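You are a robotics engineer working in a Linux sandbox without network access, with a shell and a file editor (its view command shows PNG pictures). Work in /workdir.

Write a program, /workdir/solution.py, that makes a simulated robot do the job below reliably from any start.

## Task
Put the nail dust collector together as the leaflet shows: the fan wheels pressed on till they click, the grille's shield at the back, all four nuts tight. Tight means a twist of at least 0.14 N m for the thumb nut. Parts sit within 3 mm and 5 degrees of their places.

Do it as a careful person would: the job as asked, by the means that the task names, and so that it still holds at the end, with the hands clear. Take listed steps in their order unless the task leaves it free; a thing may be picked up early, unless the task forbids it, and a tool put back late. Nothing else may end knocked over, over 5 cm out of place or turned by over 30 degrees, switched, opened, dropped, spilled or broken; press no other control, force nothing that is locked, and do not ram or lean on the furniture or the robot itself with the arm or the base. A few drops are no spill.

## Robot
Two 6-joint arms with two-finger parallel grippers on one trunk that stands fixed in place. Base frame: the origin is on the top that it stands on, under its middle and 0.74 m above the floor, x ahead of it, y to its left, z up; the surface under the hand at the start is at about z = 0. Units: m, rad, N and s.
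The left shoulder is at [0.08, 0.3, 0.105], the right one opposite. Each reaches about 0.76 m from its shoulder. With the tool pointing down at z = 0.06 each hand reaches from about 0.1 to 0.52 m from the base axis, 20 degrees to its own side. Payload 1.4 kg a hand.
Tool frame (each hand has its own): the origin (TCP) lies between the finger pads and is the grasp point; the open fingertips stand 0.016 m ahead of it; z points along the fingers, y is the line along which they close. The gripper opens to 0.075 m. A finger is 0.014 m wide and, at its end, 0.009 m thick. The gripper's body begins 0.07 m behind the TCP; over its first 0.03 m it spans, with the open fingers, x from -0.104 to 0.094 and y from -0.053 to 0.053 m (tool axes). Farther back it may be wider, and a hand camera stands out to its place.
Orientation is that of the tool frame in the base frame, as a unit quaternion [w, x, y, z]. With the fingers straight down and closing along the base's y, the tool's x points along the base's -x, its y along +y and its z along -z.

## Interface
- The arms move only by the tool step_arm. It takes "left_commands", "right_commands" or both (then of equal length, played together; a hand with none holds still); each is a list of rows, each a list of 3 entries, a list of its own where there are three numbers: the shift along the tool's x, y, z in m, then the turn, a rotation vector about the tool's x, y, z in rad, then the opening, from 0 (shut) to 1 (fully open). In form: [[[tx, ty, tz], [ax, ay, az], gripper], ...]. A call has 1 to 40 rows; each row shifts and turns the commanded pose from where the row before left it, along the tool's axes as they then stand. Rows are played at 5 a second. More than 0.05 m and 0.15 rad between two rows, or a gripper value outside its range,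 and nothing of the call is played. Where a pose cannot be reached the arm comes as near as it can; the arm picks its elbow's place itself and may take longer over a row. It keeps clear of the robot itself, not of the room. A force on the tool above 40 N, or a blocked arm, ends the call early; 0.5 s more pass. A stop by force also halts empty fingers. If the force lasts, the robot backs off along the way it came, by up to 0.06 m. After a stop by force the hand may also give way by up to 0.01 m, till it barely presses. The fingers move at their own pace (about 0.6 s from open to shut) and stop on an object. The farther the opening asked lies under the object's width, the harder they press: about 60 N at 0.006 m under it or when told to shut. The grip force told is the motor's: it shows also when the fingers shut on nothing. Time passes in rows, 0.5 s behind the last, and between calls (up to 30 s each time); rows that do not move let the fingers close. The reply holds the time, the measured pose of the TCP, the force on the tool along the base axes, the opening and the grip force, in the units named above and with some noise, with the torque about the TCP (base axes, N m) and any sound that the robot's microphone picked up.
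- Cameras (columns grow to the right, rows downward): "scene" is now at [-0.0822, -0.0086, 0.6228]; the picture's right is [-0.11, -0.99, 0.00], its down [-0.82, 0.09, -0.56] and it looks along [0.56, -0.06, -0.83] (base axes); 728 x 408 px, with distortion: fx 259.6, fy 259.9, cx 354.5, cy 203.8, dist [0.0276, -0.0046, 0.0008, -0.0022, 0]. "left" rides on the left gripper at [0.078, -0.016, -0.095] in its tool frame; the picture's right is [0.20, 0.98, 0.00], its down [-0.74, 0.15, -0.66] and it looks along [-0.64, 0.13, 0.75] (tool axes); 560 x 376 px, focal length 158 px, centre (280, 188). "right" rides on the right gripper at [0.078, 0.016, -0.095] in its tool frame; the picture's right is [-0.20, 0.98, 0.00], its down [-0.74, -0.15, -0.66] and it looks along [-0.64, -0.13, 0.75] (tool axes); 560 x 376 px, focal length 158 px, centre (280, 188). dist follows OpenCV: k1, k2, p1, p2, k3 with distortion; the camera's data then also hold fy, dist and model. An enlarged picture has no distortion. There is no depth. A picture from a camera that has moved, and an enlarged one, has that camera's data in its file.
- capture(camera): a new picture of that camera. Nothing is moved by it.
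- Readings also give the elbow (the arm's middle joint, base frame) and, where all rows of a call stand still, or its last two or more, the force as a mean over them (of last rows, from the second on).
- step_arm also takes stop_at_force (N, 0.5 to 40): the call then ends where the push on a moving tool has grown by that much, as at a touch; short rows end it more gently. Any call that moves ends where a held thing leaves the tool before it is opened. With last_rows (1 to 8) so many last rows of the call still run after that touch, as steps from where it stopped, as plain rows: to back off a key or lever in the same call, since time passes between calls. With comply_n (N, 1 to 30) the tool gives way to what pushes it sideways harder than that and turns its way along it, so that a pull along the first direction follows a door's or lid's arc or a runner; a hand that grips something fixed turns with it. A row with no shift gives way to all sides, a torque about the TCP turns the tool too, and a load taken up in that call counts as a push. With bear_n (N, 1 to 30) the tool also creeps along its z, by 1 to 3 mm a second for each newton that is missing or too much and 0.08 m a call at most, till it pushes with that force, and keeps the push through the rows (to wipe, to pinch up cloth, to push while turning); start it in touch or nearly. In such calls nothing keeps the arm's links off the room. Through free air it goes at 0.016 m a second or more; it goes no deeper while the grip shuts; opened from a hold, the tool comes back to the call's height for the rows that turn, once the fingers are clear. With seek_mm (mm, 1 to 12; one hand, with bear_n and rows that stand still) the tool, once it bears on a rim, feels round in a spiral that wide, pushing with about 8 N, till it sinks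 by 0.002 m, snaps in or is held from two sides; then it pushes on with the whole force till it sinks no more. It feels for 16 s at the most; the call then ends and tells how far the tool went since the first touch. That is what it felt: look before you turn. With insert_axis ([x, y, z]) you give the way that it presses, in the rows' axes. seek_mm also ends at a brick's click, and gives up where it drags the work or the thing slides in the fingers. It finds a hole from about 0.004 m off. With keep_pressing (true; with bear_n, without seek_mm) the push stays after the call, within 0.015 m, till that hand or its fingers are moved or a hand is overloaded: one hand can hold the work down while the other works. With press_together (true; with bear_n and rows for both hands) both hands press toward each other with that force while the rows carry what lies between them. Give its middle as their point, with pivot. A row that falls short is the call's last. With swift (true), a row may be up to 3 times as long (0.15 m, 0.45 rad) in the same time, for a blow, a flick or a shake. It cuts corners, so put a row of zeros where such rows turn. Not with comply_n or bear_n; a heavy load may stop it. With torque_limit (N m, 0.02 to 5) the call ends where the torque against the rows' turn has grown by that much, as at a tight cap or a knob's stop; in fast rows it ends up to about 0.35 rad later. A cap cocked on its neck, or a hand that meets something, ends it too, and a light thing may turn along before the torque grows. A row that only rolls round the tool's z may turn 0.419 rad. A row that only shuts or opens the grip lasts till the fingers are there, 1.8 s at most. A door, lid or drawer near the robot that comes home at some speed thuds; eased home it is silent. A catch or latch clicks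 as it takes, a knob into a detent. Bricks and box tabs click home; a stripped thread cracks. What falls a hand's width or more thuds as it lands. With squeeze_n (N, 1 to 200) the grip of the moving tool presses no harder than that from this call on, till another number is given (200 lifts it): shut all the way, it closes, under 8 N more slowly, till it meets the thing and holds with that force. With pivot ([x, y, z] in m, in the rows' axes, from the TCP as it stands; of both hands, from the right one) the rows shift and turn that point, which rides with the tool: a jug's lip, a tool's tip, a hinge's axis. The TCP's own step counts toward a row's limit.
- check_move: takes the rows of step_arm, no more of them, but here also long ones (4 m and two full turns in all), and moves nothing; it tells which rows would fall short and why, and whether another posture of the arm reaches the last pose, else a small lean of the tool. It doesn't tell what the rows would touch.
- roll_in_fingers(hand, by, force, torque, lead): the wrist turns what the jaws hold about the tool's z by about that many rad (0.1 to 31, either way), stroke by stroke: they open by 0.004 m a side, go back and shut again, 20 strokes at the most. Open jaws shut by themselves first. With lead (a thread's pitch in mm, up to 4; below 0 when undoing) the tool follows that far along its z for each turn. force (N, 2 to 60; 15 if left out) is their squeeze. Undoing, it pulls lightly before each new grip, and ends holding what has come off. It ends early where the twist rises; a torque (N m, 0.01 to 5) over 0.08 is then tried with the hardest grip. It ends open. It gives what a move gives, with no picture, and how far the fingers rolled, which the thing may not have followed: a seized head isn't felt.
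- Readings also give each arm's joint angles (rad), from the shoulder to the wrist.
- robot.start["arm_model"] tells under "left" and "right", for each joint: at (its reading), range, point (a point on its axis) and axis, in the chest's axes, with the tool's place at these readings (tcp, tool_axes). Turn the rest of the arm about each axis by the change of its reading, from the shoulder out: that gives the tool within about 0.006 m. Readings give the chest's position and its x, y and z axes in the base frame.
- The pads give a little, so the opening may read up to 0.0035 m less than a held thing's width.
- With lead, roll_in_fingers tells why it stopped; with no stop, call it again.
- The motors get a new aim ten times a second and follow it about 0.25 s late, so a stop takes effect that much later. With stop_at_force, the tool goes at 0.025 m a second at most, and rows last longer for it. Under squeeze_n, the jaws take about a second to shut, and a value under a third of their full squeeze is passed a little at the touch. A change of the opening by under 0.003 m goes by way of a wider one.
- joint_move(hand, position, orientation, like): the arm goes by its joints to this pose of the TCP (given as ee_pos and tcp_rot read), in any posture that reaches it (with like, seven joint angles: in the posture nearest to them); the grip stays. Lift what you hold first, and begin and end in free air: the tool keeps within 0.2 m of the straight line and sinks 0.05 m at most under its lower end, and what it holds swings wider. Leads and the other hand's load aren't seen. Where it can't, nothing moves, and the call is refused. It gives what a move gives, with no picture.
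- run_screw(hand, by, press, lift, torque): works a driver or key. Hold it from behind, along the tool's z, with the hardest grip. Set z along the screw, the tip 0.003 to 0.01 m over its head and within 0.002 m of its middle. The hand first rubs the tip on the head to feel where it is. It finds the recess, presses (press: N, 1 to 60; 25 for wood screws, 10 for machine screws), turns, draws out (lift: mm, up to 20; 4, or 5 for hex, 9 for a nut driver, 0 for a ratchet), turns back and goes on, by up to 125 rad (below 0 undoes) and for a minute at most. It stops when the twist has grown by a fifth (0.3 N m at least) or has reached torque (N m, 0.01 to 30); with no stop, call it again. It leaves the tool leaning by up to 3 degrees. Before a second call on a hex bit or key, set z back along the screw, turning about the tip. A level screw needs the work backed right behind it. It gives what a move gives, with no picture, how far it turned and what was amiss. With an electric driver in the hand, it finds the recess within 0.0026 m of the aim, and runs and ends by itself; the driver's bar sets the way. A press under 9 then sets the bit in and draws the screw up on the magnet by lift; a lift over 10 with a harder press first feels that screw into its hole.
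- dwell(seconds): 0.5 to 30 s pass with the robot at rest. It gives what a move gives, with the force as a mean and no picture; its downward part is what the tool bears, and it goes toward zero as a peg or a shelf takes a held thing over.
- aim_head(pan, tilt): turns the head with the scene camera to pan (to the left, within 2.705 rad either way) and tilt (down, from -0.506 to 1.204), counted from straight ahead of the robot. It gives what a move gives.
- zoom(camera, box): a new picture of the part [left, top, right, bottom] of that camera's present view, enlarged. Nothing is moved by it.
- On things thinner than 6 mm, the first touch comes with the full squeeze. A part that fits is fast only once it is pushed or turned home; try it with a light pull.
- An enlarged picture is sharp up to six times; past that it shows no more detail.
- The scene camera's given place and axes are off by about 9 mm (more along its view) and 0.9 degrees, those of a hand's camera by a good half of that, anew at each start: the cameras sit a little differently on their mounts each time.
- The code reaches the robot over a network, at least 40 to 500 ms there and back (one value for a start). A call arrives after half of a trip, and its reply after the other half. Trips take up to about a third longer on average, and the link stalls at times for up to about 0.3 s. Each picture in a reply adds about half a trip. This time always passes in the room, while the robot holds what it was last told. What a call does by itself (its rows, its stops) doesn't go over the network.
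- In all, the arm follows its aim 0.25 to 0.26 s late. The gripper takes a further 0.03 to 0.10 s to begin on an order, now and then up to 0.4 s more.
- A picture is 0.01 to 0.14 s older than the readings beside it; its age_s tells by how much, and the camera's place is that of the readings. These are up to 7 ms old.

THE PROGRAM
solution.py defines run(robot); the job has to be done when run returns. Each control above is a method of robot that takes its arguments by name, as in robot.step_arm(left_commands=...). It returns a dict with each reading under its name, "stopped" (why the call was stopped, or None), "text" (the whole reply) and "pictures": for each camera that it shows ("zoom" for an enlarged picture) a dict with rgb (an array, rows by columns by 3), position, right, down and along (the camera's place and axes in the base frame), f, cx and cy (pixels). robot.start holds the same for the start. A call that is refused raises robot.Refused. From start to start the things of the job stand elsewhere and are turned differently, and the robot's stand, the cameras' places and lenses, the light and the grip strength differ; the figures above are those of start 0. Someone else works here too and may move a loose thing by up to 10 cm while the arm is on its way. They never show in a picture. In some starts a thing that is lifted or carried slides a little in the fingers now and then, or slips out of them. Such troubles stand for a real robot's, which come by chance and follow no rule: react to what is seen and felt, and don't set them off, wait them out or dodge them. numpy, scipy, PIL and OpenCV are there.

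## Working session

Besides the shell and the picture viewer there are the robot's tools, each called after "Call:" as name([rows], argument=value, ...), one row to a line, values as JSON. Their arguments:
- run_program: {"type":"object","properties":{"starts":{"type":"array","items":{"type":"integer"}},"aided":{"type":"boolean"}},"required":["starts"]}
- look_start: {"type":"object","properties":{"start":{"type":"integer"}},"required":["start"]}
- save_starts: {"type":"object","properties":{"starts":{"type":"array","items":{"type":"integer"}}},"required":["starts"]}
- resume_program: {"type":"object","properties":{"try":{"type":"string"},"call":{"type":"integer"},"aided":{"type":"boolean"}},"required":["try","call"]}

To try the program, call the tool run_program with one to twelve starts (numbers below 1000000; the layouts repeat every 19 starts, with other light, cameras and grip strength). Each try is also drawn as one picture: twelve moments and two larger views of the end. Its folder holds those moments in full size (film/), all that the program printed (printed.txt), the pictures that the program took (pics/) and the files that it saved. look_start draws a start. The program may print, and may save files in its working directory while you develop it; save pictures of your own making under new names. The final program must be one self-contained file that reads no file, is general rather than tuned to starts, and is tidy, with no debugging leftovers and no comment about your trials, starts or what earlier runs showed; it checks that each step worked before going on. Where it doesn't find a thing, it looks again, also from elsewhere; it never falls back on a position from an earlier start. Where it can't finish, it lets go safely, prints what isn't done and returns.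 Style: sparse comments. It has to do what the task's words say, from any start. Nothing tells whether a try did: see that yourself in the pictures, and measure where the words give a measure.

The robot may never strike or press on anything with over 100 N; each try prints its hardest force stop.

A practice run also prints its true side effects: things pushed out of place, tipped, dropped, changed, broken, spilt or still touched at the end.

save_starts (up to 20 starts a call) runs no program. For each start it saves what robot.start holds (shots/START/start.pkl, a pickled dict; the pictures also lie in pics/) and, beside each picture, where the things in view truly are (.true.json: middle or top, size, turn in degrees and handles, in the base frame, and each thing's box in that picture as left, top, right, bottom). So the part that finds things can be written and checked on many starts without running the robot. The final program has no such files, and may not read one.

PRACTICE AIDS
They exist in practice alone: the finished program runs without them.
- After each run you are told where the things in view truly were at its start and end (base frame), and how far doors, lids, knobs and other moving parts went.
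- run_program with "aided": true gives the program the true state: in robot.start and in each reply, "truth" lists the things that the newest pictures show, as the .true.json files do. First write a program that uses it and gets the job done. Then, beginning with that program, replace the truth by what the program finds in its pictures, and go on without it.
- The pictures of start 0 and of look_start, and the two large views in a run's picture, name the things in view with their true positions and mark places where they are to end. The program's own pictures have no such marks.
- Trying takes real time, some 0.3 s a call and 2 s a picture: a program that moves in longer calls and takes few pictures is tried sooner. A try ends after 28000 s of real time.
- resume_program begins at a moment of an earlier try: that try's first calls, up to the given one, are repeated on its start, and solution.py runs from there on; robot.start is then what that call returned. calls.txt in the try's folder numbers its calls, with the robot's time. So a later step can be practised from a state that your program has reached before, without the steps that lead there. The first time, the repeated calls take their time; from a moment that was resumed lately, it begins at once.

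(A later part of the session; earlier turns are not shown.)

```bash
cd /workdir; cat src/s7_spot.py src/s8_plan.py
```

```text
# ---------------------------------------------------------------- spotting parts by colour and silhouette

SKINS = dict(SHAPES, filter=Shape(*[(x, 0, 3, 84, 8.8) for x in (-38, 38)], *[(0, y, 79, 3, 8.8) for y in (-40.5, 40.5)],
                                  (0, 0, 6.2, 40.3, 20.3)))
TABLE_MIDDLE = np.array([.38, -.28])
WOOD = np.array([.15, .21])
MERIT = dict(case=.24, grille=.33, rest=.2, guard=.34, filter=.14, wheel=.2, motor=.14, nut=.14)


def ramp(x, low, high):
    return np.clip((x - low) / (high - low), 0, 1)


def disc(radius):
    return cv2.getStructuringElement(cv2.MORPH_ELLIPSE, (2 * int(radius) + 1,) * 2)


def evidence(kind, warm, yellow, dark):
    """How much each pixel looks like the part, from log(R/G), log(G/B) and its darkness against the table."""
    gold = ramp(yellow - warm, .2, .4) * ramp(warm, 0, .1)
    black = ramp(dark, .2, .65) * ramp(-yellow, -.3, -.15) * ramp(warm, -.35, -.2)
    return {
        'case': lambda: ramp(-yellow - warm, -.3, -.16) * ramp(warm, -.25, -.15) * ramp(yellow, -.2, -.1),
        'motor': lambda: np.maximum(gold, black),
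        'gold': lambda: gold,
        'wheel': lambda: ramp(-warm - yellow, .1, .5) * ramp(-yellow, .05, .25),
        'guard': lambda: ramp(dark, .15, .6) * ramp(-yellow, -.35, -.15) * ramp(warm, -.2, -.1),
        'filter': lambda: ramp(-warm, .08, .28) * ramp(yellow, -.2, 0),
        'grille': lambda: ramp(warm - .35 * yellow, .14, .25) * ramp(yellow, -.05, .07),
        'nut': lambda: black,
        'rest': lambda: np.maximum(ramp(warm - yellow, .15, .35) * ramp(-yellow, -.12, -.02), .6 * black),
    }[kind]().astype(np.float32)


def hulls(shape, T):
    circle = np.linspace(0, 2 * np.pi, 20, endpoint=False)
    for p in shape.prisms:
        ring = (np.c_[np.cos(circle), np.sin(circle)] * p[2] if len(p) == 4
                else np.array([[1, 1], [1, -1], [-1, -1], [-1, 1]]) * p[2:4]) / 2 + p[:2]
        yield move(T, np.vstack([np.c_[ring, np.full(len(ring), z)] for z in (0, p[-1])]))


def top_view(view, centre, half, cell, level):
    """The picture laid out on a level plane: places, which of them are seen, and their tints against the wood."""
    xy = np.asarray(centre) + cell * np.stack(np.mgrid[-half:half + 1, -half:half + 1], -1)
    X = move(inv(view.T), np.dstack([xy, np.full(xy.shape[:2], level)]))
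    u = view.project(X)
    known = view.shows(u, 0) & (X[..., 2] > .02)
    warm, yellow, light = np.moveaxis(view.sample(view.tints, u), 2, 0)
    wood = known & (np.abs(yellow - warm - .05) < .1) & (np.abs(warm - WOOD[0]) < .13)
    if wood.sum() < 100:
        return xy, known, warm, yellow, np.percentile(view.tints[..., 2], 70) - light
    size = 2 * int(.06 / cell) + 1
    share = cv2.blur(wood.astype(np.float32), (size, size))
    local = (cv2.blur(light * wood, (size, size)) + .03 * np.median(light[wood])) / (share + .03)
    return xy, known, warm + WOOD[0] - np.median(warm[wood]), yellow + WOOD[1] - np.median(yellow[wood]), local - light


def spot(view, kind, centre, radius, floor=0., count=6, yaws=None):
    """Likely places of an upright part within radius of centre, as (score, pose), the best first."""
    shape, eye = SKINS[kind], view.T[:3, 3]
    cell = np.clip(shape.half.max() / 30, .0015, .005)
    level = floor + shape.prisms[0][-1] * .6
    pad = int((np.hypot(*shape.half) + shape.top + .012) / cell)
    xy, known, *tints = top_view(view, centre, int(radius / cell) + pad, cell, level)
    E = evidence(kind, *tints)
    if kind in ('guard', 'grille', 'wheel'):
        E = cv2.morphologyEx(E * known, cv2.MORPH_CLOSE, disc(3 if kind == 'wheel' else 1))
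    E = (E * known).astype(np.float32)
    if yaws is None:
        yaws = [0] if shape.round else np.arange(0, 360 if kind in ('case', 'grille') else 180, 5) * DEG
    scores = []
    for yaw in yaws:
        inside = np.zeros((2 * pad + 1,) * 2, np.uint8)
        for P in hulls(shape, flat(*centre, yaw, floor)):
            cast = eye[:2] + (P[:, :2] - eye[:2]) * (eye[2] - level) / np.maximum(eye[2] - P[:, 2:], .01)
            corners = ((cast - centre) / cell + pad)[:, ::-1] * 16
            cv2.fillConvexPoly(inside, cv2.convexHull(corners.astype(np.int32)), 1, shift=4)
        around = cv2.dilate(inside, disc(4)) - inside
        template = inside / inside.sum() - around / max(around.sum(), 1) * (2 if kind in ('nut', 'motor') else 1)
        scores.append(cv2.matchTemplate(E, template.astype(np.float32), cv2.TM_CCORR))
    best, turn = np.max(scores, 0), np.argmax(scores, 0)
    xy = xy[pad:-pad, pad:-pad]
    best[np.linalg.norm(xy - centre, axis=2) > radius] = 0
    if kind in ('motor', 'nut'):
        gold = cv2.blur(evidence('gold', *tints) * known, (19, 19))[pad:-pad, pad:-pad]
        best *= ramp(gold, .01, .08) if kind == 'motor' else ramp(-gold, -.15, -.05)
    found = []
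    while len(found) < count and best.max() > .15:
        i = np.unravel_index(best.argmax(), best.shape)
        found.append((float(best[i]), flat(*xy[i], yaws[turn[i]], floor)))
        best[np.linalg.norm(xy - xy[i], axis=2) < 1.6 * shape.half.min()] = 0
    return found


def mosaic(tiles, f=1080):
    size = (np.array([1.3, 1.08]) * f).astype(int)
    rgb = np.zeros((size[1], size[0], 3), np.uint8)
    for tile in tiles:
        k = f / tile['f']
        shift = size / 2 - .5 - k * (np.array([tile['cx'], tile['cy']]) - .5)
        cv2.warpAffine(tile['rgb'], np.c_[k * np.eye(2), shift], size.tolist(), rgb, borderMode=cv2.BORDER_TRANSPARENT)
    return View(dict(tiles[0], rgb=rgb, f=f, cx=size[0] / 2, cy=size[1] / 2))


def cover_robot(view, q):
    joints, ball = chain(q)[1], unit(np.random.default_rng(0).normal(size=(60, 3)))
    links = (([*FOOT, 0], joints[1], .04), (joints[1], joints[2], .045), (joints[2], joints[3], .055), (0 * UP, .3 * UP, .045))
    plate = [(FOOT[0] + x, FOOT[1] + y, 0) for x in (-.042, .042) for y in (-.105, .105)]
    for points in [np.vstack([a + ball * radius, b + ball * radius]) for a, b, radius in links] + [plate]:
        X = move(inv(view.T), points)
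        if np.sum(X[:, 2] > .02) > 2:
            view.cover(X[X[:, 2] > .02])


def find(view, kind, centre, radius, others=(), count=1, slack=1.):
    """Up to count parts on the table near a place, by colour and then by their edges, as (merit, pose)."""
    shape, camera, found = SHAPES[kind], inv(view.T), []
    others = [(t.shape, camera @ t.T) for t in others]
    spread = np.r_[.008, .008, np.array([.002, .004, .004]) * slack, .001 if shape.round else .06]
    candidates = spot(view, kind, centre, radius, count=count + 2)
    for score, T in candidates:
        if score < .65 * candidates[:count][-1][0]:
            break
        guesses = [T]
        if shape.top > .025 and not shape.round:
            yaws = yaw_of(T) + np.arange(-12, 13, 2) * DEG
            guesses = [G for flip in ((0,) if kind == 'rest' else (0, np.pi))
                       for _, G in spot(view, kind, T[:2, 3], .08, count=1, yaws=yaws + flip)] or guesses
        span = np.clip(shape.half.max() / 4, .008, .03) * view.f / (camera @ T)[2, 3]
        fits = [locate(view, shape, camera @ G, spread, span, others, rounds=1 - shape.round) for G in guesses]
        T, quality, _ = max(fits, key=lambda fit: fit[1])
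        if .25 < quality < .6 and not shape.round:
            again = locate(view, shape, camera @ levelled(view.T @ T), spread, span, others)
            T, quality = again[:2] if again[1] > quality else (T, quality)
        found.append((score * quality, view.T @ T))
    best = []
    for merit, T in sorted(found, key=lambda f: -f[0]):
        if merit > MERIT[kind] and all(apart(T, other) > 1.6 * shape.half.min() for _, other in best):
            best.append((merit, T))
    return best[:count]


def find_stud(view, base):
    """Where a stud stands on the grille, from its grey tip against the copper, and how clearly it shows."""
    grid = np.arange(-4, 4, .15) * MM
    shifts = np.stack(np.meshgrid(grid, grid, 0), -1).reshape(-1, 3)
    T, radius = inv(view.T) @ base, 2.3 * MM
    tip = move(T, shifts + .0098 * UP)
    u = view.project(tip)
    ahead = unit(view.project(tip + T[:3, 2] * MM) - u).mean(0)
    angles = np.r_[np.linspace(-1, 1, 13), [-1, 1] * 4] * np.pi / 2
    normal = np.outer(np.cos(angles), ahead) + np.outer(np.sin(angles), ahead[::-1] * [-1, 1])
    outline = normal - np.outer(np.r_[np.zeros(13), np.repeat([.3, .6, .9, 1.2], 2)], ahead)
    size = radius * view.f / tip[:, 2].mean()
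    outer, inner = (view.sample(view.tints, u[:, None] + (outline + k * normal) * size)[..., 0] for k in (.2, -.2))
    contrast = np.clip(outer - inner, -.1, .3).mean(1)
    return base @ pose(shifts[contrast.argmax()]), contrast.max()


def find_leaflet(view, facing):
    """The leaning board whose outline matches best, among those that face a point."""
    corners = np.array([(-208, -91, 2), (208, -91, 2), (208, 55, 265), (-208, 55, 265), (-208, -91, 2)]) * MM
    P = np.vstack([np.linspace(a, b, n + 2)[1:-1] for a, b, n in zip(corners, corners[1:], (16, 12, 14, 14))])
    along = np.repeat(unit(np.diff(corners, axis=0)), (16, 12, 14, 14), 0)
    camera, centre = inv(view.T), polar(.33, -1.05)
    best = 0, flat(*centre, np.arctan2(*(centre - facing)[::-1]) - np.pi / 2)
    for radius, step, turn, fine in ((.15, .005, 45, 2), (.012, .002, 3, .5)):
        T, grid = best[1], np.arange(-radius, radius, step)
        shifts = np.stack(np.meshgrid(grid, grid, 0), -1).reshape(-1, 1, 3)
        for yaw in np.arange(-turn, turn, fine) * DEG:
            guess = T @ flat(0, 0, yaw)
            X = move(camera @ guess, P) + shifts @ view.T[:3, :3]
            u = view.project(X)
            normal = unit(view.project(X + along @ (camera @ guess)[:3, :3].T * MM) - u)[..., ::-1] * [-1, 1]
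            score = np.where(view.shows(u), view.strength(u, normal), .2).mean(1)
            if score.max() > best[0]:
                best = score.max(), pose(shifts[score.argmax(), 0]) @ guess
    return best[1]


def find_table(view, things):
    """The outline of the wooden top, kept a little inside its edges."""
    cell = .005
    xy, known, warm, yellow, dark = top_view(view, TABLE_MIDDLE, 130, cell, 0.)
    wood = known & (cv2.blur(yellow - warm, (3, 3)) < .12) & (warm + yellow > .15) & (dark < .6)
    wood = cv2.morphologyEx(wood.astype(np.uint8), cv2.MORPH_OPEN, disc(4))
    count, labels, sizes, _ = cv2.connectedComponentsWithStats(cv2.erode(wood, disc(2)))
    points = [xy[labels == 1 + sizes[1:, cv2.CC_STAT_AREA].argmax()]] if count > 1 else []
    points += [footprint(t.shape, t.T, -.005) for t in things] + [[FOOT, (0, 0)]]
    return cv2.convexHull(np.vstack(points).astype(np.float32))[:, 0]


# ---------------------------------------------------------------- grasps and places

TIP = .016
# Width between the pads, the point that they take (y, z), the top of what they take, and the ways they may close.
HOLDS = {
    'case': (10.4, (-18.6, 52), 65, (0, 180)),
    'motor': (32, (0, 15.5), 20, range(0, 360, 15)),
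    'wheel': (23.3, (0, 13), 16, range(0, 360, 15)),
    'guard': (5.2, (0, 12), 22, (90, 270)),
    'filter': (6.2, (0, 15.5), 21, (90, 270)),
    'grille': (3.2, (48.8, 12), 28, (0, 180)),
    'nut': (21.5, (0, 9), 16, range(0, 360, 15)),
    'rest': (44, (0, 20), 33, (0, 180)),
}
# Places in the case, how far above its place a part first meets the case, and from how far it may slide home.
SEATS = {
    'motor': ([(x, y, 5.4) for x, y in WELLS], 11, 6.5),
    'wheel': ([(x, y, 23) for x, y in WELLS], 10, 6),
    'guard': ([(0, 29.5, 40)], 24.8, 0),
    'filter': ([(-43.6, 29.5, 43), (43.6, 29.5, 43)], 21.8, 0),
    'grille': ([(0, 29.5, 64.8)], 14.2, 0),
    'nut': ([(x, y, 67.8) for x, y in STUDS], 11.2, 5),
    'rest': ([(0, -57, 42)], 5, 0),
}
# Where the fingertips may press to drag a part.
PRESS = {
    'motor': [(0, 0, 27.5)],
    'wheel': [(0, 0, 16)],
    'guard': [(x, 0, 2.8) for x in (-60, -35, 35, 60)],
    'filter': [(-22, 0, 8.8), (22, 0, 8.8)],
    'grille': [(x, 0, 3) for x in (-70, 0, 70)],
    'nut': [(0, 0, 16.4)],
    'rest': [(x, 0, 35) for x in (-60, -30, 0, 30, 60)],
}


def width_of(kind):
    return HOLDS[kind][0] * MM


def turns_of(kind, step=15):
    """The turns about its upright axis that leave a part looking the same."""
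    if SHAPES[kind].round:
        return [flat(0, 0, a * DEG) for a in range(0, 360, step)]
    return [np.eye(4)] if kind in ('case', 'grille') else [np.eye(4), flat(0, 0, np.pi)]


def hold(kind, yaw, tilt):
    """The tool's pose in the part's frame."""
    y, z = np.array(HOLDS[kind][1]) * MM
    # Long parts are taken off their middle, so that the camera sees their near end.
    aside = {'grille': .024, 'rest': .016}.get(kind, 0)
    return flat(0, y, yaw, z) @ pose([-aside, 0, 0], DOWN @ rot([0, tilt, 0])) @ pose([0, 0, .005 - TIP])


def strain(q):
    """Grows as the joints near their limits."""
    room = np.minimum(q - Q_LOW, Q_HIGH - q) / [.3, .3, .5, .15, .3, .3]
    return (np.maximum(1 - room, 0) ** 2).sum() * 2 + .15 * abs(q[5])


class Room:
    """Judges tool poses against the things that stand around."""

    def __init__(self, things, fixed, gap, margins=(.004, .008, .012)):
        self.tight, *self.wider = (Relief(things, fixed, margin) for margin in margins)
        self.hand = hand_points(gap)
        self.sightline = np.linspace([0, 0, TIP], CAMERA[:3, 3], 12)

    def cost(self, T):
        q = ik(T)
        if q is None:
            return np.inf
        P = arm_points(q, self.hand)[0]
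        P[:, 2] -= .08 * np.maximum(np.linalg.norm(P - T[:3, 3], axis=1) - .04, 0)
        if self.tight.clearance(P) < 0:
            return np.inf
        crowded = np.mean([relief.clearance(P) < 0 for relief in self.wider])
        return strain(q) + 1.5 * crowded + 2 * (self.tight.clearance(move(T, self.sightline)) < 0)


def near_robot(T):
    return np.hypot(*T[:2, 3]) < .19 or reach_of(T) < .18


def ranked_holds(kind, T, room, most=40):
    """Feasible holds as (cost, tool pose in the part's frame), the cheapest first."""
    options = []
    for tilt in sorted(range(-most, most + 1, 8), key=abs):
        if options and min(o[0] for o in options) < abs(tilt) / 8 - 2 and not near_robot(T):
            break
        holds = [hold(kind, yaw * DEG, tilt * DEG) for yaw in HOLDS[kind][3]]
        options += [(cost + abs(tilt) / 8, G) for G in holds for cost in [room.cost(T @ G)] if cost < np.inf]
    return sorted(options, key=lambda o: o[0])


def best_turn(kind, place, G, room, step=15):
    """The cost and pose of the easiest way to set a part, held by G, at a place."""
    tool = raised(place, SEATS[kind][2] * MM)
    return min([(room.cost(tool @ turn @ G), place @ turn) for turn in turns_of(kind, step)], key=lambda o: o[0])


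def dip(q, depth):
    """The turn of the shoulder alone that lowers the tool by depth; the other joints then stay stuck where they are."""
    return SHOULDER * depth / max(reach_of(fk(q)) - .02, .1)


def lookouts(target, relief, distance, seed=0):
    """Postures from which the hand camera sees a point, as (cost, posture)."""
    random, hand, found = np.random.default_rng(seed), hand_points(OPEN), []
    facing = rot([0, 0, np.arctan2(*(target[:2] - FOOT)[::-1])])
    for side, lean, roll, u, v, far in random.uniform([-.7, -1.35, -1.9, -1, -.8, .85], [.7, .2, 1.9, 1, -.3, 1.25], (2500, 6)):
        R = facing @ rot([side, lean, 0]) @ DOWN @ rot([0, 0, roll])
        ray = CAMERA[:3, :3] @ unit([u, v, 1])
        slant = np.arccos(-R[2] @ ray)
        q = ik(pose(target - R @ (ray * far * distance + CAMERA[:3, 3]), R)) if slant < 1.05 else None
        if q is None or relief.clearance(arm_points(q, hand)[0]) < .035:
            continue
        hidden = relief.clearance(target - np.outer(np.linspace(.25, 1, 10), R @ ray * distance)) < 0
        found.append((2 * slant ** 2 + u * u + 8 * (v + .5) ** 2 + 3 * hidden + strain(q) / 3, q))
        if len(found) == 70:
            break
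    return found


def footprint(shape, T, margin=0.):
    if shape.round:
        a = np.linspace(0, 2 * np.pi, 12, endpoint=False)
        ring = np.c_[np.cos(a), np.sin(a)] * (shape.half + margin)
    else:
        ring = np.array([[1, 1], [1, -1], [-1, -1], [-1, 1]]) * (shape.half + margin)
    return move(T, np.c_[ring, np.zeros(len(ring))])[:, :2].astype(np.float32)


def overlap(a, b):
    return cv2.intersectConvexConvex(a / MM, b / MM)[0]


def inside(hull, points):
    return all(cv2.pointPolygonTest(hull, (float(x), float(y)), False) >= 0 for x, y in points)


def case_places(case, others, fixed, table):
    """Places for the case with every stud in easy reach, and the parts in the way of each; the best first."""
    options = []
    prints = [footprint(t.shape, t.T) for t in others]
    blocked = Relief([], fixed, .03)
    for reach in (.27, .29, .31, .33, .35):
        for bearing in np.arange(0, 56, 5) * DEG:
            for flip in (0, np.pi):
                for skewed in (0, -12, 12, -24, 24):
                    T = flat(*polar(reach, bearing), bearing + np.pi / 2 + flip + skewed * DEG)
                    far = max(reach_of(T @ pose([x * MM, y * MM, 0])) for x, y in STUDS)
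                    if far > .37 or not inside(table, footprint(case.shape, T)) or blocked.at(move(T, case.shape.sole)).any():
                        continue
                    area = footprint(case.shape, T, .022)
                    clash = [t for t, p in zip(others, prints) if overlap(area, p) > 0]
                    cost = (sum({'nut': 1, 'motor': 1, 'wheel': 1.3}.get(t.kind, 20) for t in clash) + abs(skewed) / 30 + abs(reach - .33) * 15
                            + abs(wrap(yaw_of(T) - yaw_of(case.T))) + (flip > 0))
                    options.append((cost, T, clash))
    return sorted(options, key=lambda o: o[0])


def free_places(thing, others, fixed, table, keep_off=()):
    """Clear places on the table for a part as (cost, pose), the best first."""
    taken = (Relief(others, fixed).map > 0).astype(np.uint8)
    outside = np.ones_like(taken)
    cv2.fillConvexPoly(outside, Relief.cell(table)[:, ::-1].astype(np.int32), 0)
    for area in keep_off:
        cv2.fillConvexPoly(taken, Relief.cell(area)[:, ::-1].astype(np.int32), 1)
    space = cv2.distanceTransform(1 - taken, cv2.DIST_L2, 3) * Relief.CELL
    space = np.minimum(space, cv2.distanceTransform(1 - outside, cv2.DIST_L2, 3) * Relief.CELL + .01) * (1 - outside)
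    options = []
    for yaw in [0] if thing.shape.round else np.arange(0, 360, 20) * DEG:
        sole = thing.shape.sole[:, :2] @ rot([0, 0, yaw])[:2, :2].T
        for reach in np.arange(.19, .47, .02):
            for bearing in np.arange(-25, 112, 1.1 / reach) * DEG:
                xy = polar(reach, bearing)
                room = space[tuple(Relief.cell(sole + xy).T)].min()
                if room > .012 and np.hypot(*xy) > .19:
                    options.append((.05 / min(room, .04) + 4 * np.linalg.norm(xy - thing.T[:2, 3])
                                    + 25 * max(abs(reach - .32) - .06, 0), xy, yaw))
    return [(cost, flat(*xy, yaw)) for cost, xy, yaw in sorted(options, key=lambda o: o[0])[:400]]


def plan_drag(thing, others, fixed, table):
    """The shift that best brings a far part to where it can be gripped."""
    relief = Relief(others, fixed, .008)
    room = Room(others, fixed, width_of(thing.kind) + .025, (.008, .016))
    sole = move(thing.T, thing.shape.sole)
    options = []
    for turn in np.arange(-80, 81, 10) * DEG:
        way = -rot([0, 0, bearing_of(thing.T) + turn])[0] * [1, -1, 0]
        bumps = 0
        for length in np.arange(.02, .33, .02):
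            T = pose(way * length) @ thing.T
            heights = relief.at(sole + way * length)
            if heights.max() > .045 or not inside(table, [T[:2, 3]]):
                break
            bumps += np.mean(heights > 0)
            holds = ranked_holds(thing.kind, T, room, 32) if reach_of(T) < .62 else []
            cost = holds[0][0] if holds else 8 + 40 * max(reach_of(T) - .45, 0)
            options.append((cost + 10 * length + 60 * bumps + 3 * (bumps > 0), way * length))
            if cost < 1:
                break
    return min(options, key=lambda o: o[0]) if options else (np.inf, None)


def plan_press(thing, step, room):
    """The pose from which the shut fingertips best press on a part to drag it."""
    facing, options = rot([0, 0, bearing_of(thing.T)]), []
    for point in np.array(PRESS[thing.kind]) * MM:
        touch = move(thing.T, point)
        for tilt in np.arange(0, 70, 5) * DEG:
            for roll in (1.5, -1.5, 0):
                R = facing @ rot([0, -tilt, 0]) @ DOWN @ rot([0, 0, roll])
                T = pose(touch + (.001 + .009 * np.sin(tilt)) * UP - R[:, 2] * TIP, R)
                cost = room.cost(T) + room.cost(pose(step) @ T)
                options.append((cost + 2 * tilt + (roll == 0) + 20 * np.linalg.norm(touch[:2] - FOOT) + 60 * np.hypot(*point[:2]), T))
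    cost, T = min(options, key=lambda o: o[0])
    return T if cost < np.inf else None
```

```bash
cd /workdir; cat src/s9_job.py
```

```text
# ---------------------------------------------------------------- the job

PARK = np.array([0, -.35, .85, .3, 1.57, 0])
ORDER = [(kind, i) for kind in ('motor', 'wheel', 'guard', 'filter', 'grille', 'nut', 'rest')
         for i in range(len(SEATS[kind][0]))]


class Eyes:
    """What the robot knows of the table, and the moves that it makes to find out."""

    def __init__(self, robot):
        self.robot, self.arm = robot, Arm(robot)
        self.calibration = Calibration(self.arm)
        self.case = Thing('case', np.eye(4))
        self.things, self.seated = [], {}
        self.fixed, self.table, self.eye = robot_relief(self.arm), None, None
        self.held, self.grip, self.ready = None, None, False

    def others(self, *skip):
        return [t for t in self.things if t is not self.held and t not in skip]

    def loose(self, kind=None):
        return [t for t in self.others(self.case) if t.seat is None and kind in (None, t.kind)]

    def missing(self, kind):
        return len(SEATS[kind][0]) - sum(t.kind == kind for t in self.things)

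    def set_case(self, T):
        self.case.T = levelled(T)
        for thing in self.seated.values():
            thing.T = self.case.T @ thing.seat

    def hand(self):
        points = hand_points(max(self.arm.gap, self.arm.opening))
        return points if self.held is None else np.vstack([points, move(inv(self.grip), self.held.shape.sole)])

    def travel(self, goal, pace=.03):
        """Goes to a posture, or as near above it as is safe for a fast move."""
        arm = self.arm
        path = plan_travel(arm.target, goal, self.hand(), self.others(), self.fixed)
        if path is None:
            raise Trouble('no way leads there')
        # The first joint has some play, so it always arrives from the same side.
        path[-2:, 0] = path[-1, 0] + RUN_UP[0]
        stopped = arm.follow(list(path), pace) or arm.play([arm.aim - [RUN_UP[0] * k, 0, 0, 0, 0, 0] for k in (.5, 1)])
        if stopped:
            raise Trouble(f'the arm was stopped: {stopped}')

    def occluders(self, view, thing, case=None):
        camera, case = inv(view.T), self.case.T if case is None else case
        near = [(t.shape, case if t is self.case else t.T if t.seat is None else case @ t.seat)
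                for t in self.others(thing) if apart(t.T, view.T) < .35 or apart(t.T, thing.T) < .2]
        if self.held is not None and thing is not self.held:
            near.append((self.held.shape, self.arm.tool @ inv(self.grip)))
        return [(shape, camera @ T) for shape, T in near]

    def measure(self, thing, view, T=None, across=.008, depth=.0035, lean=.009, turn=.04, rounds=2):
        """A thing's pose in a hand camera picture, and how well it matches."""
        T = thing.T if T is None else T
        seen = inv(view.T) @ T
        spread = [across, across, depth, lean, lean, .001 if thing.shape.round else turn]
        span = np.clip(2 * across * view.f / max(seen[2, 3], .05), 5, 70)
        seen, quality, _ = locate(view, thing.shape, seen, spread, span, self.occluders(view, thing), rounds=rounds)
        note('measure', thing.kind, round(quality, 2), untwist(inv(T) @ view.T @ seen) / MMDEG, pic=(view, thing.shape, seen))
        return view.T @ seen, quality

    def hide(self, view, things):
        for thing in things:
            for points in hulls(thing.shape, thing.T):
                X = move(inv(view.T), points)
                if X[:, 2].min() > .01:
                    view.cover(X)

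    def survey(self, anchored=False):
        """Finds all loose parts with the scene camera; anchored, it trusts the case to be where it is known."""
        robot = self.robot
        if self.eye is None:
            self.arm.follow([PARK])
            robot.aim_head(pan=-.45, tilt=.95)
        else:
            self.travel(PARK)
        whole = robot.capture(camera='scene')['pictures']['scene']
        size = np.tile(whole['rgb'].shape[1::-1], 2)
        boxes = [np.array([x - .34, y - .19, x + .34, y + .19]) * whole['f'] + [whole['cx'], whole['cy']] * 2
                 for y in (-.36, 0, .36) for x in (-.32, .32)]
        view = mosaic([robot.zoom(camera='scene', box=np.clip(b, 0, size).tolist())['pictures']['zoom'] for b in boxes])
        first = self.eye is None
        view.T = view.T if first else self.eye
        cover_robot(view, self.arm.q)
        self.things = [self.case, *self.seated.values()]
        T, quality = (None, 0) if first else self.measure(self.case, view, depth=.005, lean=.01)
        if quality < GOOD:
            anchored = False
            found = find(view, 'case', TABLE_MIDDLE, .5, slack=6 if first else 1)
            if not found:
                raise Trouble('the case is not in sight')
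            T = found[0][1]
        if first or anchored:
            view.T = self.eye = (self.case.T if anchored else levelled(T)) @ inv(T) @ view.T
        if not anchored:
            self.set_case(T)
        if first:
            board = View(whole)
            board.T = view.T
            self.leaflet_seen = inv(view.T) @ find_leaflet(board, self.case.T[:2, 3])
        self.leaflet = Thing('leaflet', levelled(view.T @ self.leaflet_seen))
        self.fixed = np.maximum(Relief([self.leaflet], None, .006).map, robot_relief(self.arm))
        self.hide(view, [self.leaflet, *self.things])
        for kind in ('grille', 'rest', 'guard', 'filter', 'wheel', 'motor', 'nut'):
            if self.missing(kind) > 0:
                found = find(view, kind, TABLE_MIDDLE, .5, count=self.missing(kind))
                self.things += [Thing(kind, levelled(T)) for _, T in found]
                self.hide(view, self.loose(kind))
                note('survey', kind, [(round(m, 2), *(T[:2, 3] / MM).round().tolist()) for m, T in found])
        if first or anchored and not self.seated:
            self.table = find_table(view, self.things)

    def calibrate(self, count):
        """Looks at the case from several sides to learn the arm's errors and the case's place."""
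        arm, calibration, case = self.arm, self.calibration, self.case
        calibration.new_stand(case.T)
        relief, hand, random = Relief(self.others(), self.fixed, .03), hand_points(OPEN), np.random.default_rng(0)
        target, facing, postures = move(case.T, [0, .01, .04]), rot([0, 0, bearing_of(case.T)]), []
        for side, lean, roll, u, v, far in random.uniform([-.7, -1.1, -1.7, -.35, -.55, .18], [.7, 0, 1.7, .35, -.35, .27], (4000, 6)):
            R = facing @ rot([side, lean, 0]) @ DOWN @ rot([0, 0, roll])
            ray = CAMERA[:3, :3] @ unit([u, v, 1])
            q = ik(pose(target - R @ (ray * far + CAMERA[:3, 3]), R), -.06) if R[2] @ ray < -.65 else None
            if q is not None and len(postures) < 60 and relief.clearance(arm_points(q, hand)[0]) > .04:
                postures.append(q)
        failures = 0
        while count:
            q = postures.pop(int(np.argmax([calibration.gain(q) - .15 * np.abs(q - arm.q).sum() for q in postures])))
            self.travel(q + RUN_UP)
            arm.follow([q], .01)
            view = arm.look()
            found = calibration.add(view, self.occluders(view, case))
            note('calibrate', calibration.x[:6] / DEG, calibration.x[6:9] / MM, STAND / MM)
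            count, failures = count - found, failures + (not found)
            if failures > 3 or not postures:
                raise Trouble('the case is not where it was')
        self.set_case(calibration.stands[-1])

    def look_at(self, target, distance, attempt=0):
        found = lookouts(target, Relief(self.others(), self.fixed, .015), distance, attempt)
        if not found:
            raise Trouble('no posture gives a view')
        self.travel(min(found, key=lambda o: o[0] + .1 * np.abs(o[1] - self.arm.q).sum())[1])

    def confirm(self, thing):
        """Measures a loose part from here; where someone has moved it, it is looked for round about."""
        T, quality = self.measure(thing, self.arm.look(thing.corners(), .02))
        if quality < GOOD:
            view = self.arm.look()
            self.hide(view, self.others(thing))
            found = find(view, thing.kind, thing.T[:2, 3], .13)
            note('refind', thing.kind, [(round(m, 2), *(T[:2, 3] / MM).round().tolist()) for m, T in found], pic=(view, thing.shape, inv(view.T) @ (found[0][1] if found else thing.T)))
            if not found:
                if thing is not self.case:
                    self.things.remove(thing)
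                raise Trouble(f'the {thing.kind} is not where it was')
            T = found[0][1]
        if thing is self.case:
            self.set_case(T)
        thing.T = levelled(T)
        return T

    def search(self, kind):
        """Looks with the hand camera where the scene camera cannot, and then everywhere else."""
        behind = self.case.T[:2, 3] + unit(self.case.T[:2, 3] - self.eye[:2, 3]) * .15
        places = [polar(.12, -.3), behind] + [polar(r, b) for r, b in ((.2, 1.6), (.36, 1.2), (.3, .5), (.3, -.4), (.5, 0), (.6, -.35))]
        for place in places:
            try:
                self.look_at(np.r_[place, .01], .26)
            except Trouble:
                continue
            view = self.arm.look()
            self.hide(view, [self.leaflet, *self.others()])
            cover_robot(view, self.arm.q)
            found = find(view, kind, place, .17, count=self.missing(kind))
            note('search', kind, place, [(round(m, 2), *(T[:2, 3] / MM).round().tolist()) for m, T in found], pic=(view, SHAPES[kind], inv(view.T) @ (found[0][1] if found else flat(*place))))
            self.things += [Thing(kind, levelled(T)) for _, T in found]
            if found:
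                return
        raise Trouble(f'no {kind} is in sight')


class Hands(Eyes):
    """Picking up, putting down and dragging."""

    def room(self, thing, gap, margins=(.004, .008, .012)):
        return Room(self.others(thing), self.fixed, min(width_of(thing.kind) + gap, OPEN), margins)

    def holds(self, thing, place=None):
        """The holds that suit both the part where it lies and the place, the best first."""
        holds = ranked_holds(thing.kind, thing.T, self.room(thing, .022))
        if near_robot(thing.T):
            allowed = (o for o in holds if self.arm.allows(ik(thing.T @ o[1]), width_of(thing.kind) + .022))
            holds = list(islice(allowed, 4))
        if place is None:
            return holds
        room = self.seat_room(thing)
        holds = [(cost, G) for cost, G in holds if -.3 < G[2, 0] < .15]
        costs = [(cost + best_turn(thing.kind, place, G, room)[0], G) for cost, G in holds[:24]]
        return sorted([o for o in costs if o[0] < np.inf], key=lambda o: o[0])

    def pick(self, thing, G):
        """Returns False if the part was not where the hold was planned for."""
        arm, kind = self.arm, thing.kind
        planned = thing.T
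        q = ik(planned @ G)
        arm.opening = min(width_of(kind) + .022, OPEN)
        self.travel(above(q, .045))
        T = self.confirm(thing)
        if thing.shape.round:
            T = on_level(T, (arm.tool @ arm.mount)[:3, 3], levelled(planned, T[2, 3] / 2 - MM if kind == 'nut' else T[2, 3]))
        T = levelled(T, np.clip(T[2, 3], -.007, .007))
        q = ik(T @ G, .02)
        if q is None or apart(T, planned) > .008 or abs(wrap(yaw_of(T) - yaw_of(planned))) > .12:
            return False
        # The fingertips find their place above the part, and then the shoulder alone lowers them.
        depth = (HOLDS[kind][2] - HOLDS[kind][1][1] + 7) * MM
        lift = dip(q, depth)
        arm.follow([q - lift + RUN_UP], .015)
        miss = arm.settle(q - lift, tolerance=1.2 * MM)
        if miss > .005:
            return False
        arm.play(np.linspace(arm.aim, arm.aim + lift, 2 + int(depth / .005))[1:])
        note('at grasp', kind, round(miss / MM, 1), untwist(inv(fk(q)) @ arm.tool) / MMDEG, arm.lag / DEG)
        arm.grip(0)
        offset = untwist(inv(T @ G) @ arm.tool) * [1, 0, 1, 0, 1, 0]
        note('grip', round(arm.gap / MM, 1), arm.reply['right_grip_force'], offset / MMDEG)
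        self.held, self.grip = thing, G @ twist(offset)
        if not -.005 < arm.gap - width_of(kind) < .004:
            self.release()
            raise Trouble(f'the fingers missed the {kind}')
        return True

    def check_held(self):
        if self.arm.gap < width_of(self.held.kind) - .005 or self.arm.gap < .0008:
            thing, self.held = self.held, None
            if thing is not self.case:
                self.things.remove(thing)
            raise Trouble(f'the {thing.kind} slipped out')

    def release(self, extra=.016, height=.035):
        thing, arm = self.held, self.arm
        thing.T = levelled(arm.tool @ inv(self.grip)) if thing.seat is None else self.case.T @ thing.seat
        arm.play([(arm.aim + arm.reading) / 2, arm.reading - arm.lag])
        arm.grip(min(width_of(thing.kind) + extra, OPEN))
        self.held = None
        arm.shift(UP * height)

    def put(self, T):
        arm = self.arm
        q = ik(T @ self.grip, .03)
        arm.shift(UP * .03)
        self.check_held()
        self.travel(above(q, .025))
        self.check_held()
        arm.follow([above(q, .012), q, above(q, -.006)], .008)
        note('put', untwist(inv(T) @ arm.tool @ inv(self.grip)) / MMDEG)
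        self.release()

    def stow(self, thing, keep_off=()):
        """Takes a part to a clear place within easy reach."""
        for _ in range(4):
            self.bring_near(thing)
            places = free_places(thing, self.others(thing), self.fixed, self.table, keep_off)
            room = self.room(thing, .018)
            options = []
            for cost, G in self.holds(thing)[:6]:
                for extra, place in places[:150:3]:
                    turns = turns_of(thing.kind, 45) if thing.shape.round else [np.eye(4)]
                    options += [(cost + extra + room.cost(place @ turn @ G), G, place @ turn) for turn in turns]
                    if min(o[0] for o in options) < cost + extra + .5:
                        break
            cost, G, place = min(options, key=lambda o: o[0], default=(np.inf, None, None))
            if cost == np.inf:
                raise Trouble(f'there is no room for the {thing.kind}')
            note('stow', thing.kind, round(cost, 1), thing.T[:2, 3] / MM, place[:2, 3] / MM)
            if self.pick(thing, G):
                return self.put(place)
        raise Trouble(f'the {thing.kind} does not stay in place')

    def bring_near(self, thing):
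        """Drags a part that cannot be gripped well where it lies, after clearing its way if need be."""
        for _ in range(7):
            holds = self.holds(thing)
            now = holds[0][0] if holds else np.inf
            if now < 4.5 or holds and thing.shape.round:
                return
            cost, step = plan_drag(thing, self.others(thing), self.fixed, self.table)
            options = [(cost, None, step)]
            if cost > 5:
                for other in self.loose():
                    if other is not thing and reach_of(other.T) < reach_of(thing.T) and apart(other.T, thing.T) < .4:
                        cost, step = plan_drag(thing, self.others(thing, other), self.fixed, self.table)
                        holds = self.holds(other)
                        options.append((cost + 2 + (min(holds[0][0], 4) if holds else 4) / 2, other, step))
            cost, other, step = min(options, key=lambda o: o[0])
            note('bring', thing.kind, round(now, 1), [(round(c, 1), o and o.kind) for c, o, _ in options], step)
            if now < cost + 1:
                return
            if step is None:
                break
            if other is None:
                self.drag(thing, step)
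            else:
                lane = np.vstack([footprint(thing.shape, T, .02) for T in (thing.T, pose(step) @ thing.T)])
                self.stow(other, [cv2.convexHull(lane)[:, 0]])
        raise Trouble(f'the {thing.kind} is out of reach')

    def drag(self, thing, step):
        arm, planned = self.arm, thing.T
        room = Room(self.others(thing), self.fixed, 0)
        T = plan_press(thing, step, room)
        if T is None:
            raise Trouble(f'the {thing.kind} is out of reach')
        arm.opening = 0
        self.travel(above(ik(T), .035))
        seen = self.confirm(thing)
        q = ik(levelled(seen, seen[2, 3]) @ inv(planned) @ T, .03)
        if q is None or apart(seen, planned) > .012:
            return
        arm.follow([above(q, .012), q], .008)
        arm.play([arm.aim + lead(q, -7 * UP) * k for k in (.3, .6, 1, 1)])
        start = arm.tool[:3, 3]
        note('pressed', (start - fk(q)[:3, 3]) / MM)
        path, count = [], int(np.linalg.norm(step) / .01) + 1
        for _ in range(count):
            q = shifted(q, step / count)
            path.append(q + lead(q, 3 * unit(step) - 7 * UP))
        arm.follow(path, .008)
        moved = (arm.tool[:3, 3] - start) * [1, 1, 0]
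        note('dragged', step / MM, moved / MM)
        arm.play([(arm.aim + arm.reading) / 2, arm.reading])
        arm.shift(UP * .05, .015)
        thing.T = pose(moved) @ thing.T
        self.confirm(thing)

    def move_case(self):
        """Sets the case where the hand can come straight down on every stud."""
        arm, case = self.arm, self.case
        for _ in range(12):
            if max(reach_of(case.T @ pose([x * MM, y * MM, 0])) for x, y in STUDS) < .38:
                return
            holds = self.holds(case)
            for _, place, clash in case_places(case, self.loose(), self.fixed, self.table):
                room = Room(self.others(case, *clash), self.fixed, .03)
                options = [(cost + room.cost(place @ G), G) for cost, G in holds]
                cost, G = min(options, key=lambda o: o[0], default=(np.inf, None))
                if cost < np.inf:
                    break
            else:
                raise Trouble('there is no room for the case')
            note('case place', round(reach_of(place), 2), round(bearing_of(place) / DEG), round(yaw_of(place) / DEG), [t.kind for t in clash], round(cost, 1))
            if clash:
                for thing in sorted(clash, key=lambda t: -t.shape.half[0]):
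                    self.stow(thing, [footprint(case.shape, place, .035)])
                self.survey()
            elif self.pick(case, G):
                self.carry_case(place)
                self.calibrate(3)
                self.survey(anchored=True)
        raise Trouble('the case could not be brought near')

    def carry_case(self, place):
        arm, weight = self.arm, 9 * UP
        start, goal = arm.q, ik(place @ self.grip, .03)
        path = plan_travel(above(start, .02), above(goal, .02), self.hand(), self.others(), self.fixed, .022)
        if path is None:
            self.release()
            raise Trouble('no way leads there')
        arm.play([arm.aim + lead(start, weight) * k for k in (.3, .6, 1)])
        arm.follow([q + lead(q, weight) for q in (start, *path)], .012)
        note('carried', untwist(inv(place) @ arm.tool @ inv(self.grip)) / MMDEG, arm.gap / MM)
        self.check_held()
        arm.follow([q + lead(q, weight * k) for q, k in ((above(goal, .02), 1), (above(goal, -.003), 1), (goal, 0))], .006)
        self.release()
        self.set_case(self.case.T)
```

```bash
cd /workdir; cat src/t1_fit.py
```

```text
THREAD, PITCH, TIGHT = 5 * MM, .8 * MM, .2
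TRIALS = [(0, 0), (0, 0), (1.5, 0), (0, 1.5), (-1.5, 0), (0, -1.5), (2, 2), (-2, -2), (2, -2), (-2, 2)]


class Job(Hands):
    def fetch(self, kind, seat):
        for _ in range(7):
            if not self.loose(kind):
                self.survey()
            if not self.loose(kind):
                self.search(kind)
            thing = min(self.loose(kind), key=lambda t: abs(reach_of(t.T) - .25))
            self.bring_near(thing)
            holds = self.holds(thing, self.case.T @ seat)
            note('fetch', kind, thing.T[:2, 3] / MM, [round(c, 1) for c, _ in holds[:3]])
            if not holds:
                self.stow(thing)
                continue
            if kind == 'grille':
                self.preview(seat @ holds[0][1])
            if self.pick(thing, holds[0][1]):
                return thing
        raise Trouble(f'the {kind} could not be picked up')

    def sight_held(self, loosely):
        """Measures how the part sits in the fingers."""
        arm, thing = self.arm, self.held
        self.check_held()
        small = thing.kind == 'nut'
        view = arm.look(thing.corners(arm.tool @ inv(self.grip)), .015 if small else .008)
        camera = inv(arm.mount)
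        for slack in (1, 5) if loosely else (.4, 1, 5):
            spread = np.array([1.5 * MM, .6 * MM, 1.5 * MM, .7 * DEG, 2 * DEG, .5 * DEG]) * [slack, 1, slack, 1, slack, 1]
            spread = np.sqrt(adjoint(self.grip) ** 2 @ spread ** 2)
            if thing.shape.round:
                spread[5] = .001
            seen, quality, _ = locate(view, thing.shape, camera @ inv(self.grip), spread, 2 * slack * MM * view.f / .125,
                                      self.occluders(view, thing), enough=.35 if small else .6)
            note('held', slack, round(quality, 2), untwist(inv(self.grip) @ inv(seen) @ camera) / MMDEG, pic=(view, thing.shape, seen))
            if quality > (.25 if small else GOOD):
                self.grip = inv(on_level(seen, np.zeros(3), camera @ inv(self.grip)) if small else seen) @ camera
                return view
        self.put_back()

    def put_back(self):
        kind = self.held.kind
        self.put(self.held.T)
        raise Trouble(f'the {kind} sits badly in the fingers')

    def sight_case(self, across=.003):
        view = self.arm.look(self.case.corners(), .005)
        lid = self.seated.get(('grille', 0))
        for across in (across, .012):
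            T, quality = self.measure(lid or self.case, view, across=across, turn=across * 4)
            T = T @ inv(lid.seat) if lid else T
            if self.held is not None and self.held.kind == 'grille':
                if quality > GOOD and apart(T, self.seen) < .009:
                    return self.seen
            elif quality > GOOD:
                self.set_case(T)
                return T
        raise Trouble('the case is not where it was')

    def preview(self, tool):
        """The grille will hide the case, so the empty hand measures it from the same posture beforehand."""
        q = above(ik(self.case.T @ tool), .02)
        self.travel(q)
        self.arm.settle(q, tolerance=2 * MM)
        self.sight_case()
        self.seen = self.sight_case(.0015)

    def height(self, place):
        return move(inv(place), (self.arm.tool @ inv(self.grip))[:3, 3])[2]

    def posture(self, place, height):
        q = ik(place @ pose(height * UP) @ self.grip, .03)
        if q is None:
            self.put_back()
        return q

    def hover(self, place, rim):
        """Hangs the held part just over a place; returns the shoulder's turn that lowers it to the rim."""
        arm = self.arm
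        q = self.posture(place, rim)
        lift = dip(q, .005)
        heights = np.arange(self.height(place) - rim, .015, -.01)
        if len(heights):
            arm.follow([above(q, h) - arm.lag + RUN_UP / 2 for h in heights], .012)
        miss = arm.settle(q - lift, move(inv(self.grip), self.held.shape.sole[::7]), .45 * MM)
        note('settled', round(miss / MM, 2))
        return lift

    def align(self, seat, rim, bias):
        """Hovers and measures until the part hangs true; returns the seat's place and the turn down to the rim."""
        sole = self.held.shape.sole
        place = self.sight_case() @ seat
        for attempt in range(5):
            lift = self.hover(place @ bias, rim)
            self.sight_held(False)
            place = self.sight_case(.0015) @ seat
            off = move(inv(place @ bias) @ fk(self.arm.q + lift) @ inv(self.grip), sole) - sole
            if self.held.shape.round:
                off = off.mean(0, keepdims=True)
            note('hover', untwist(inv(place) @ fk(self.arm.q + lift) @ inv(self.grip)) / MMDEG)
            if np.abs(off[:, :2]).max() < (.55 + .15 * attempt) * MM:
                break
        return place, lift

    def lower(self, place, lift, bottom):
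        """Lowers the held part till it is down or meets something; returns its height over the place."""
        arm = self.arm
        wanted = self.height(place) - .012
        arm.play([arm.aim + lift * k for k in (.4, .8, 1.2, 1.6, 2, 2.4)])
        note('dipped', untwist(inv(place) @ arm.tool @ inv(self.grip)) / MMDEG, arm.reply['right_wrist_force'], arm.heard)
        while self.height(place) - wanted < .004 and wanted > bottom - .002:
            wanted = max(wanted - .005, bottom - .003)
            arm.follow([self.posture(place, wanted) - arm.lag], .003)
            note('lowered', untwist(inv(place) @ arm.tool @ inv(self.grip)) / MMDEG, arm.reply['right_wrist_force'], arm.heard)
        return self.height(place)

    def stir(self):
        """Presses lightly and circles, so that a part which has caught an edge slides in."""
        arm = self.arm
        start, q = arm.aim, arm.q
        circle = [lead(q, [3 * np.cos(a), 3 * np.sin(a), -3]) * min(a / 2, 1) for a in np.arange(1, 19) * np.pi / 4]
        arm.play([start + step for step in circle] + [start] * 2)

    def slot_in(self, seat, rim, slack):
        for x, y in TRIALS:
            bias = flat(x * MM, y * MM)
            place, lift = self.align(seat, rim, bias)
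            if self.lower(place @ bias, lift, slack) < (rim + slack) / 2:
                return True
            self.arm.follow([self.arm.q, above(self.arm.q, .01)], .008)

    def slip_on(self, seat, rim, slack):
        """A nut slips some way onto its stud before the thread begins."""
        arm, place = self.arm, self.sight_case() @ seat
        view = self.sight_held(False)
        stud, contrast = find_stud(view, place)
        note('stud', round(contrast, 2), (inv(place) @ stud)[:2, 3] / MM, pic=(view, Shape((0, 0, 4.6, 11)), inv(view.T) @ stud))
        place = stud if contrast > .12 else place
        for x, y in TRIALS:
            bias = flat(x * MM, y * MM)
            touch = self.lower(place @ bias, self.hover(place @ bias, rim), slack)
            if touch > slack + 2 * MM:
                self.stir()
            note('stirred', untwist(inv(place) @ arm.tool @ inv(self.grip)) / MMDEG, arm.reply['right_wrist_force'])
            nut = arm.tool @ inv(self.grip)
            if self.height(place) < max(slack + 2 * MM, touch - 4 * MM) and apart(nut, place) < .004:
                return True
            # It rests on the stud's tip, which tells its depth in the picture.
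            nut = on_level(nut, (arm.tool @ arm.mount)[:3, 3], raised(nut, np.clip(rim - touch, -.004, .004)))
            self.grip = inv(nut) @ arm.tool
            arm.follow([arm.q, above(arm.q, .01)], .008)
            self.check_held()

    def insert(self, seat, index):
        arm, thing, kind = self.arm, self.held, self.held.kind
        rim, slack = np.array(SEATS[kind][1:]) * MM
        arm.shift(UP * .03)
        self.sight_held(True)
        cost, place = best_turn(kind, self.case.T @ seat, self.grip, self.seat_room(thing), 3)
        note('turn', round(cost, 1))
        if cost == np.inf:
            self.put_back()
        seat = inv(self.case.T) @ place
        clear = max(.088 - seat[2, 3], rim + (.022 if kind == 'nut' else .015))
        self.travel(above(self.posture(place, 0), clear))
        arm.settle(above(self.posture(place, 0), clear), tolerance=2 * MM)
        self.check_held()
        arm.heard = ''
        if not (self.slip_on if kind == 'nut' else self.slot_in)(seat, rim, slack):
            self.put_back()
        thing.seat = seat
        self.seated[kind, index] = thing
        self.release(.014 if kind == 'nut' else .006, clear)
        thing.fast = 'snap' in arm.heard if kind == 'wheel' else kind != 'nut'
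        if kind == 'nut':
            return
        case = self.sight_case()
        T, quality = self.measure(thing, arm.look(thing.corners(), .008), case @ seat, .002, .003, .03, .02)
        note('seated', kind, round(quality, 2), untwist(inv(case @ seat) @ T) / MMDEG)

    def click(self, wheel):
        """Presses on the hub with the shut fingertips."""
        arm = self.arm
        G = pose((wheel.shape.top + TIP) * UP, DOWN)
        q = ik(best_turn('wheel', wheel.T, G, self.room(wheel, -width_of('wheel')), 5)[1] @ G)
        arm.opening, arm.heard = 0, ''
        self.travel(above(q, .035))
        lift = dip(q, .007)
        arm.follow([q - lift + RUN_UP], .015)
        arm.settle(q - lift, [[0, 0, TIP]], MM)
        hover = arm.aim
        arm.play([hover + lift * k for k in (.4, .8, 1.2)])
        for force in (4, 10, 16, 22):
            stopped = arm.play([hover + lift * 1.2 + lead(q, -force * UP)] * 2)
            note('click', force, arm.heard)
            if stopped or 'snap' in arm.heard:
                break
        arm.follow([q - lift, above(q, .045)], .01)
        if 'snap' not in arm.heard:
            raise Trouble('the wheel did not click')

    def seat_room(self, thing):
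        return Room([], self.fixed, OPEN) if thing.kind == 'rest' else self.room(thing, .006, np.arange(4) * .002 + .004 * (thing.kind != 'motor'))

    def free_turns(self, nut):
        """The longest run of holds that take the upright hand clockwise round a nut."""
        room, runs = self.room(nut, .018), [[]]
        for angle in np.arange(0, -4 * np.pi, -.125):
            G = hold('nut', angle, 0) @ pose(-.002 * UP)
            q = ik(nut.T @ G)
            if q is None or abs(q[5]) > 1.8 or room.cost(nut.T @ G) == np.inf:
                runs.append([])
            else:
                runs[-1].append(G)
        return max(runs, key=len)

    def stroke(self, path, **options):
        """Turns the gripped nut, with each joint's aim leading by its friction."""
        aims = path - [self.arm.error(q) for q in path] + FRICTION * np.tanh(np.gradient(path, axis=0) / .002)
        return 'torque' in (self.arm.play(aims[1:], **options) or '')

    def wring(self):
        """The last, slow turn with the hardest grip; a second stop confirms the first."""
        arm = self.arm
        for _ in range(2):
            T = arm.tool
            centre = pose(move(T, [0, 0, .01]))
            path = [ik(centre @ flat(0, 0, -angle) @ inv(centre) @ T, .1) for angle in np.arange(1, 40) * .018]
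            stopped = arm.play([q - arm.error(q) for q in path if q is not None], torque_limit=TIGHT)
            note('wring', stopped and stopped[:20], untwist(inv(T) @ arm.tool) / MMDEG)
            if 'torque' not in (stopped or ''):
                return False
        return True

    def tighten(self, nut):
        """Runs a nut down its stud stroke by stroke, and wrings it tight."""
        arm, holds = self.arm, self.free_turns(nut)
        if len(holds) < 8:
            raise Trouble('there is no room to turn the nut')
        arm.opening, snug, misses = .038, False, 0
        place = raised(nut.T, THREAD)
        self.travel(above(ik(place @ holds[0]), .03))
        arm.settle(above(ik(place @ holds[0]), .02), tolerance=2 * MM)
        for count in range(int(75 / (.125 * len(holds))) + 8):
            left = max(THREAD - PITCH * nut.turned / 2 / np.pi, 0)
            place[2, 3] = nut.T[2, 3] + left
            view = arm.look(nut.corners(place), .015)
            T, quality = self.measure(nut, view, place, .004, .001, .004, rounds=0)
            before, place = place, on_level(T, view.T[:3, 3], place) if quality > .22 else place
            path = np.array([ik(place @ G, .1) for G in holds])
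            if not count or apart(before, place) > .0015:
                arm.settle(path[0], tolerance=1.5 * MM)
            arm.play([arm.reading])
            arm.grip(0, 200 if snug else 25)
            if abs(arm.gap - width_of('nut')) > .004:
                misses += 1
            elif not snug:
                options = dict(torque_limit=.1) if left < MM else {}
                snug = self.stroke(path + [lead(q, -2 * UP * (nut.turned < 6)) for q in path], **options)
            elif self.wring():
                note('tight', round(nut.turned, 1))
                arm.grip(.038)
                arm.shift(UP * .04)
                return
            else:
                snug = False
            reached = int(np.argmin(np.abs(path[:, 5] - arm.q[5])))
            nut.turned += .125 * reached
            note('stroke', round(nut.turned, 1), snug, round(arm.gap / MM, 1), (place - before)[:2, 3] / MM, untwist(inv(place @ holds[reached]) @ arm.tool) / MMDEG)
            arm.grip(.038)
            if misses > 2:
                self.seated = {step: t for step, t in self.seated.items() if t is not nut}
                raise Trouble('the nut is not on its stud')
            back = path[reached::-2] + RUN_UP * np.linspace(0, .5, reached // 2 + 1)[:, None]
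            arm.play([q - arm.error(q) for q in back], swift=True)
            arm.settle(path[0], tolerance=2 * MM)
        raise Trouble('the nut does not get tight')

    def step(self, kind, index):
        if (kind, index) not in self.seated:
            seat = pose(np.array(SEATS[kind][0][index]) * MM)
            self.fetch(kind, seat)
            self.insert(seat, index)
        thing = self.seated[kind, index]
        if not thing.fast:
            (self.click if kind == 'wheel' else self.tighten)(thing)
            thing.fast = True

    def prepare(self):
        self.survey()
        self.calibrate(3 if self.calibration.sights else 5)
        self.survey(anchored=True)
        self.move_case()
        self.ready = True

    def let_go(self):
        """Sets down what the hand holds and lifts it clear."""
        arm = self.arm
        if self.held is not None and arm.gap > max(width_of(self.held.kind) - .005, .0008):
            try:
                self.put(self.held.T)
            except Trouble:
                arm.shift(-UP * .25, stop_at_force=8)
                self.release()
        self.held = None
        arm.grip(min(arm.gap + .006, OPEN))
        arm.shift(UP * .04)
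        arm.resync()

    def todo(self):
        return [step for step in ORDER if step not in self.seated or not self.seated[step].fast]

    def work(self):
        troubles = 0
        while self.todo() and troubles < 5:
            try:
                if troubles:
                    self.let_go()
                if not self.ready:
                    self.prepare()
                else:
                    if troubles:
                        self.survey()
                    self.step(*self.todo()[0])
                troubles = 0
                checkpoint(self)
            except Exception as trouble:
                print(f'Trying again: {trouble}')
                note('TROUBLE', _tb.format_exc() if not isinstance(trouble, Trouble) else trouble)
                troubles += 1
        try:
            self.let_go()
            self.travel(PARK)
        except Trouble as trouble:
            print(f'The arm is not parked: {trouble}')
        print('Not done: ' + ', '.join(f'{kind} {index + 1}' for kind, index in self.todo()) if self.todo() else 'Done.')


def run(robot):
    Job(robot).work()
```

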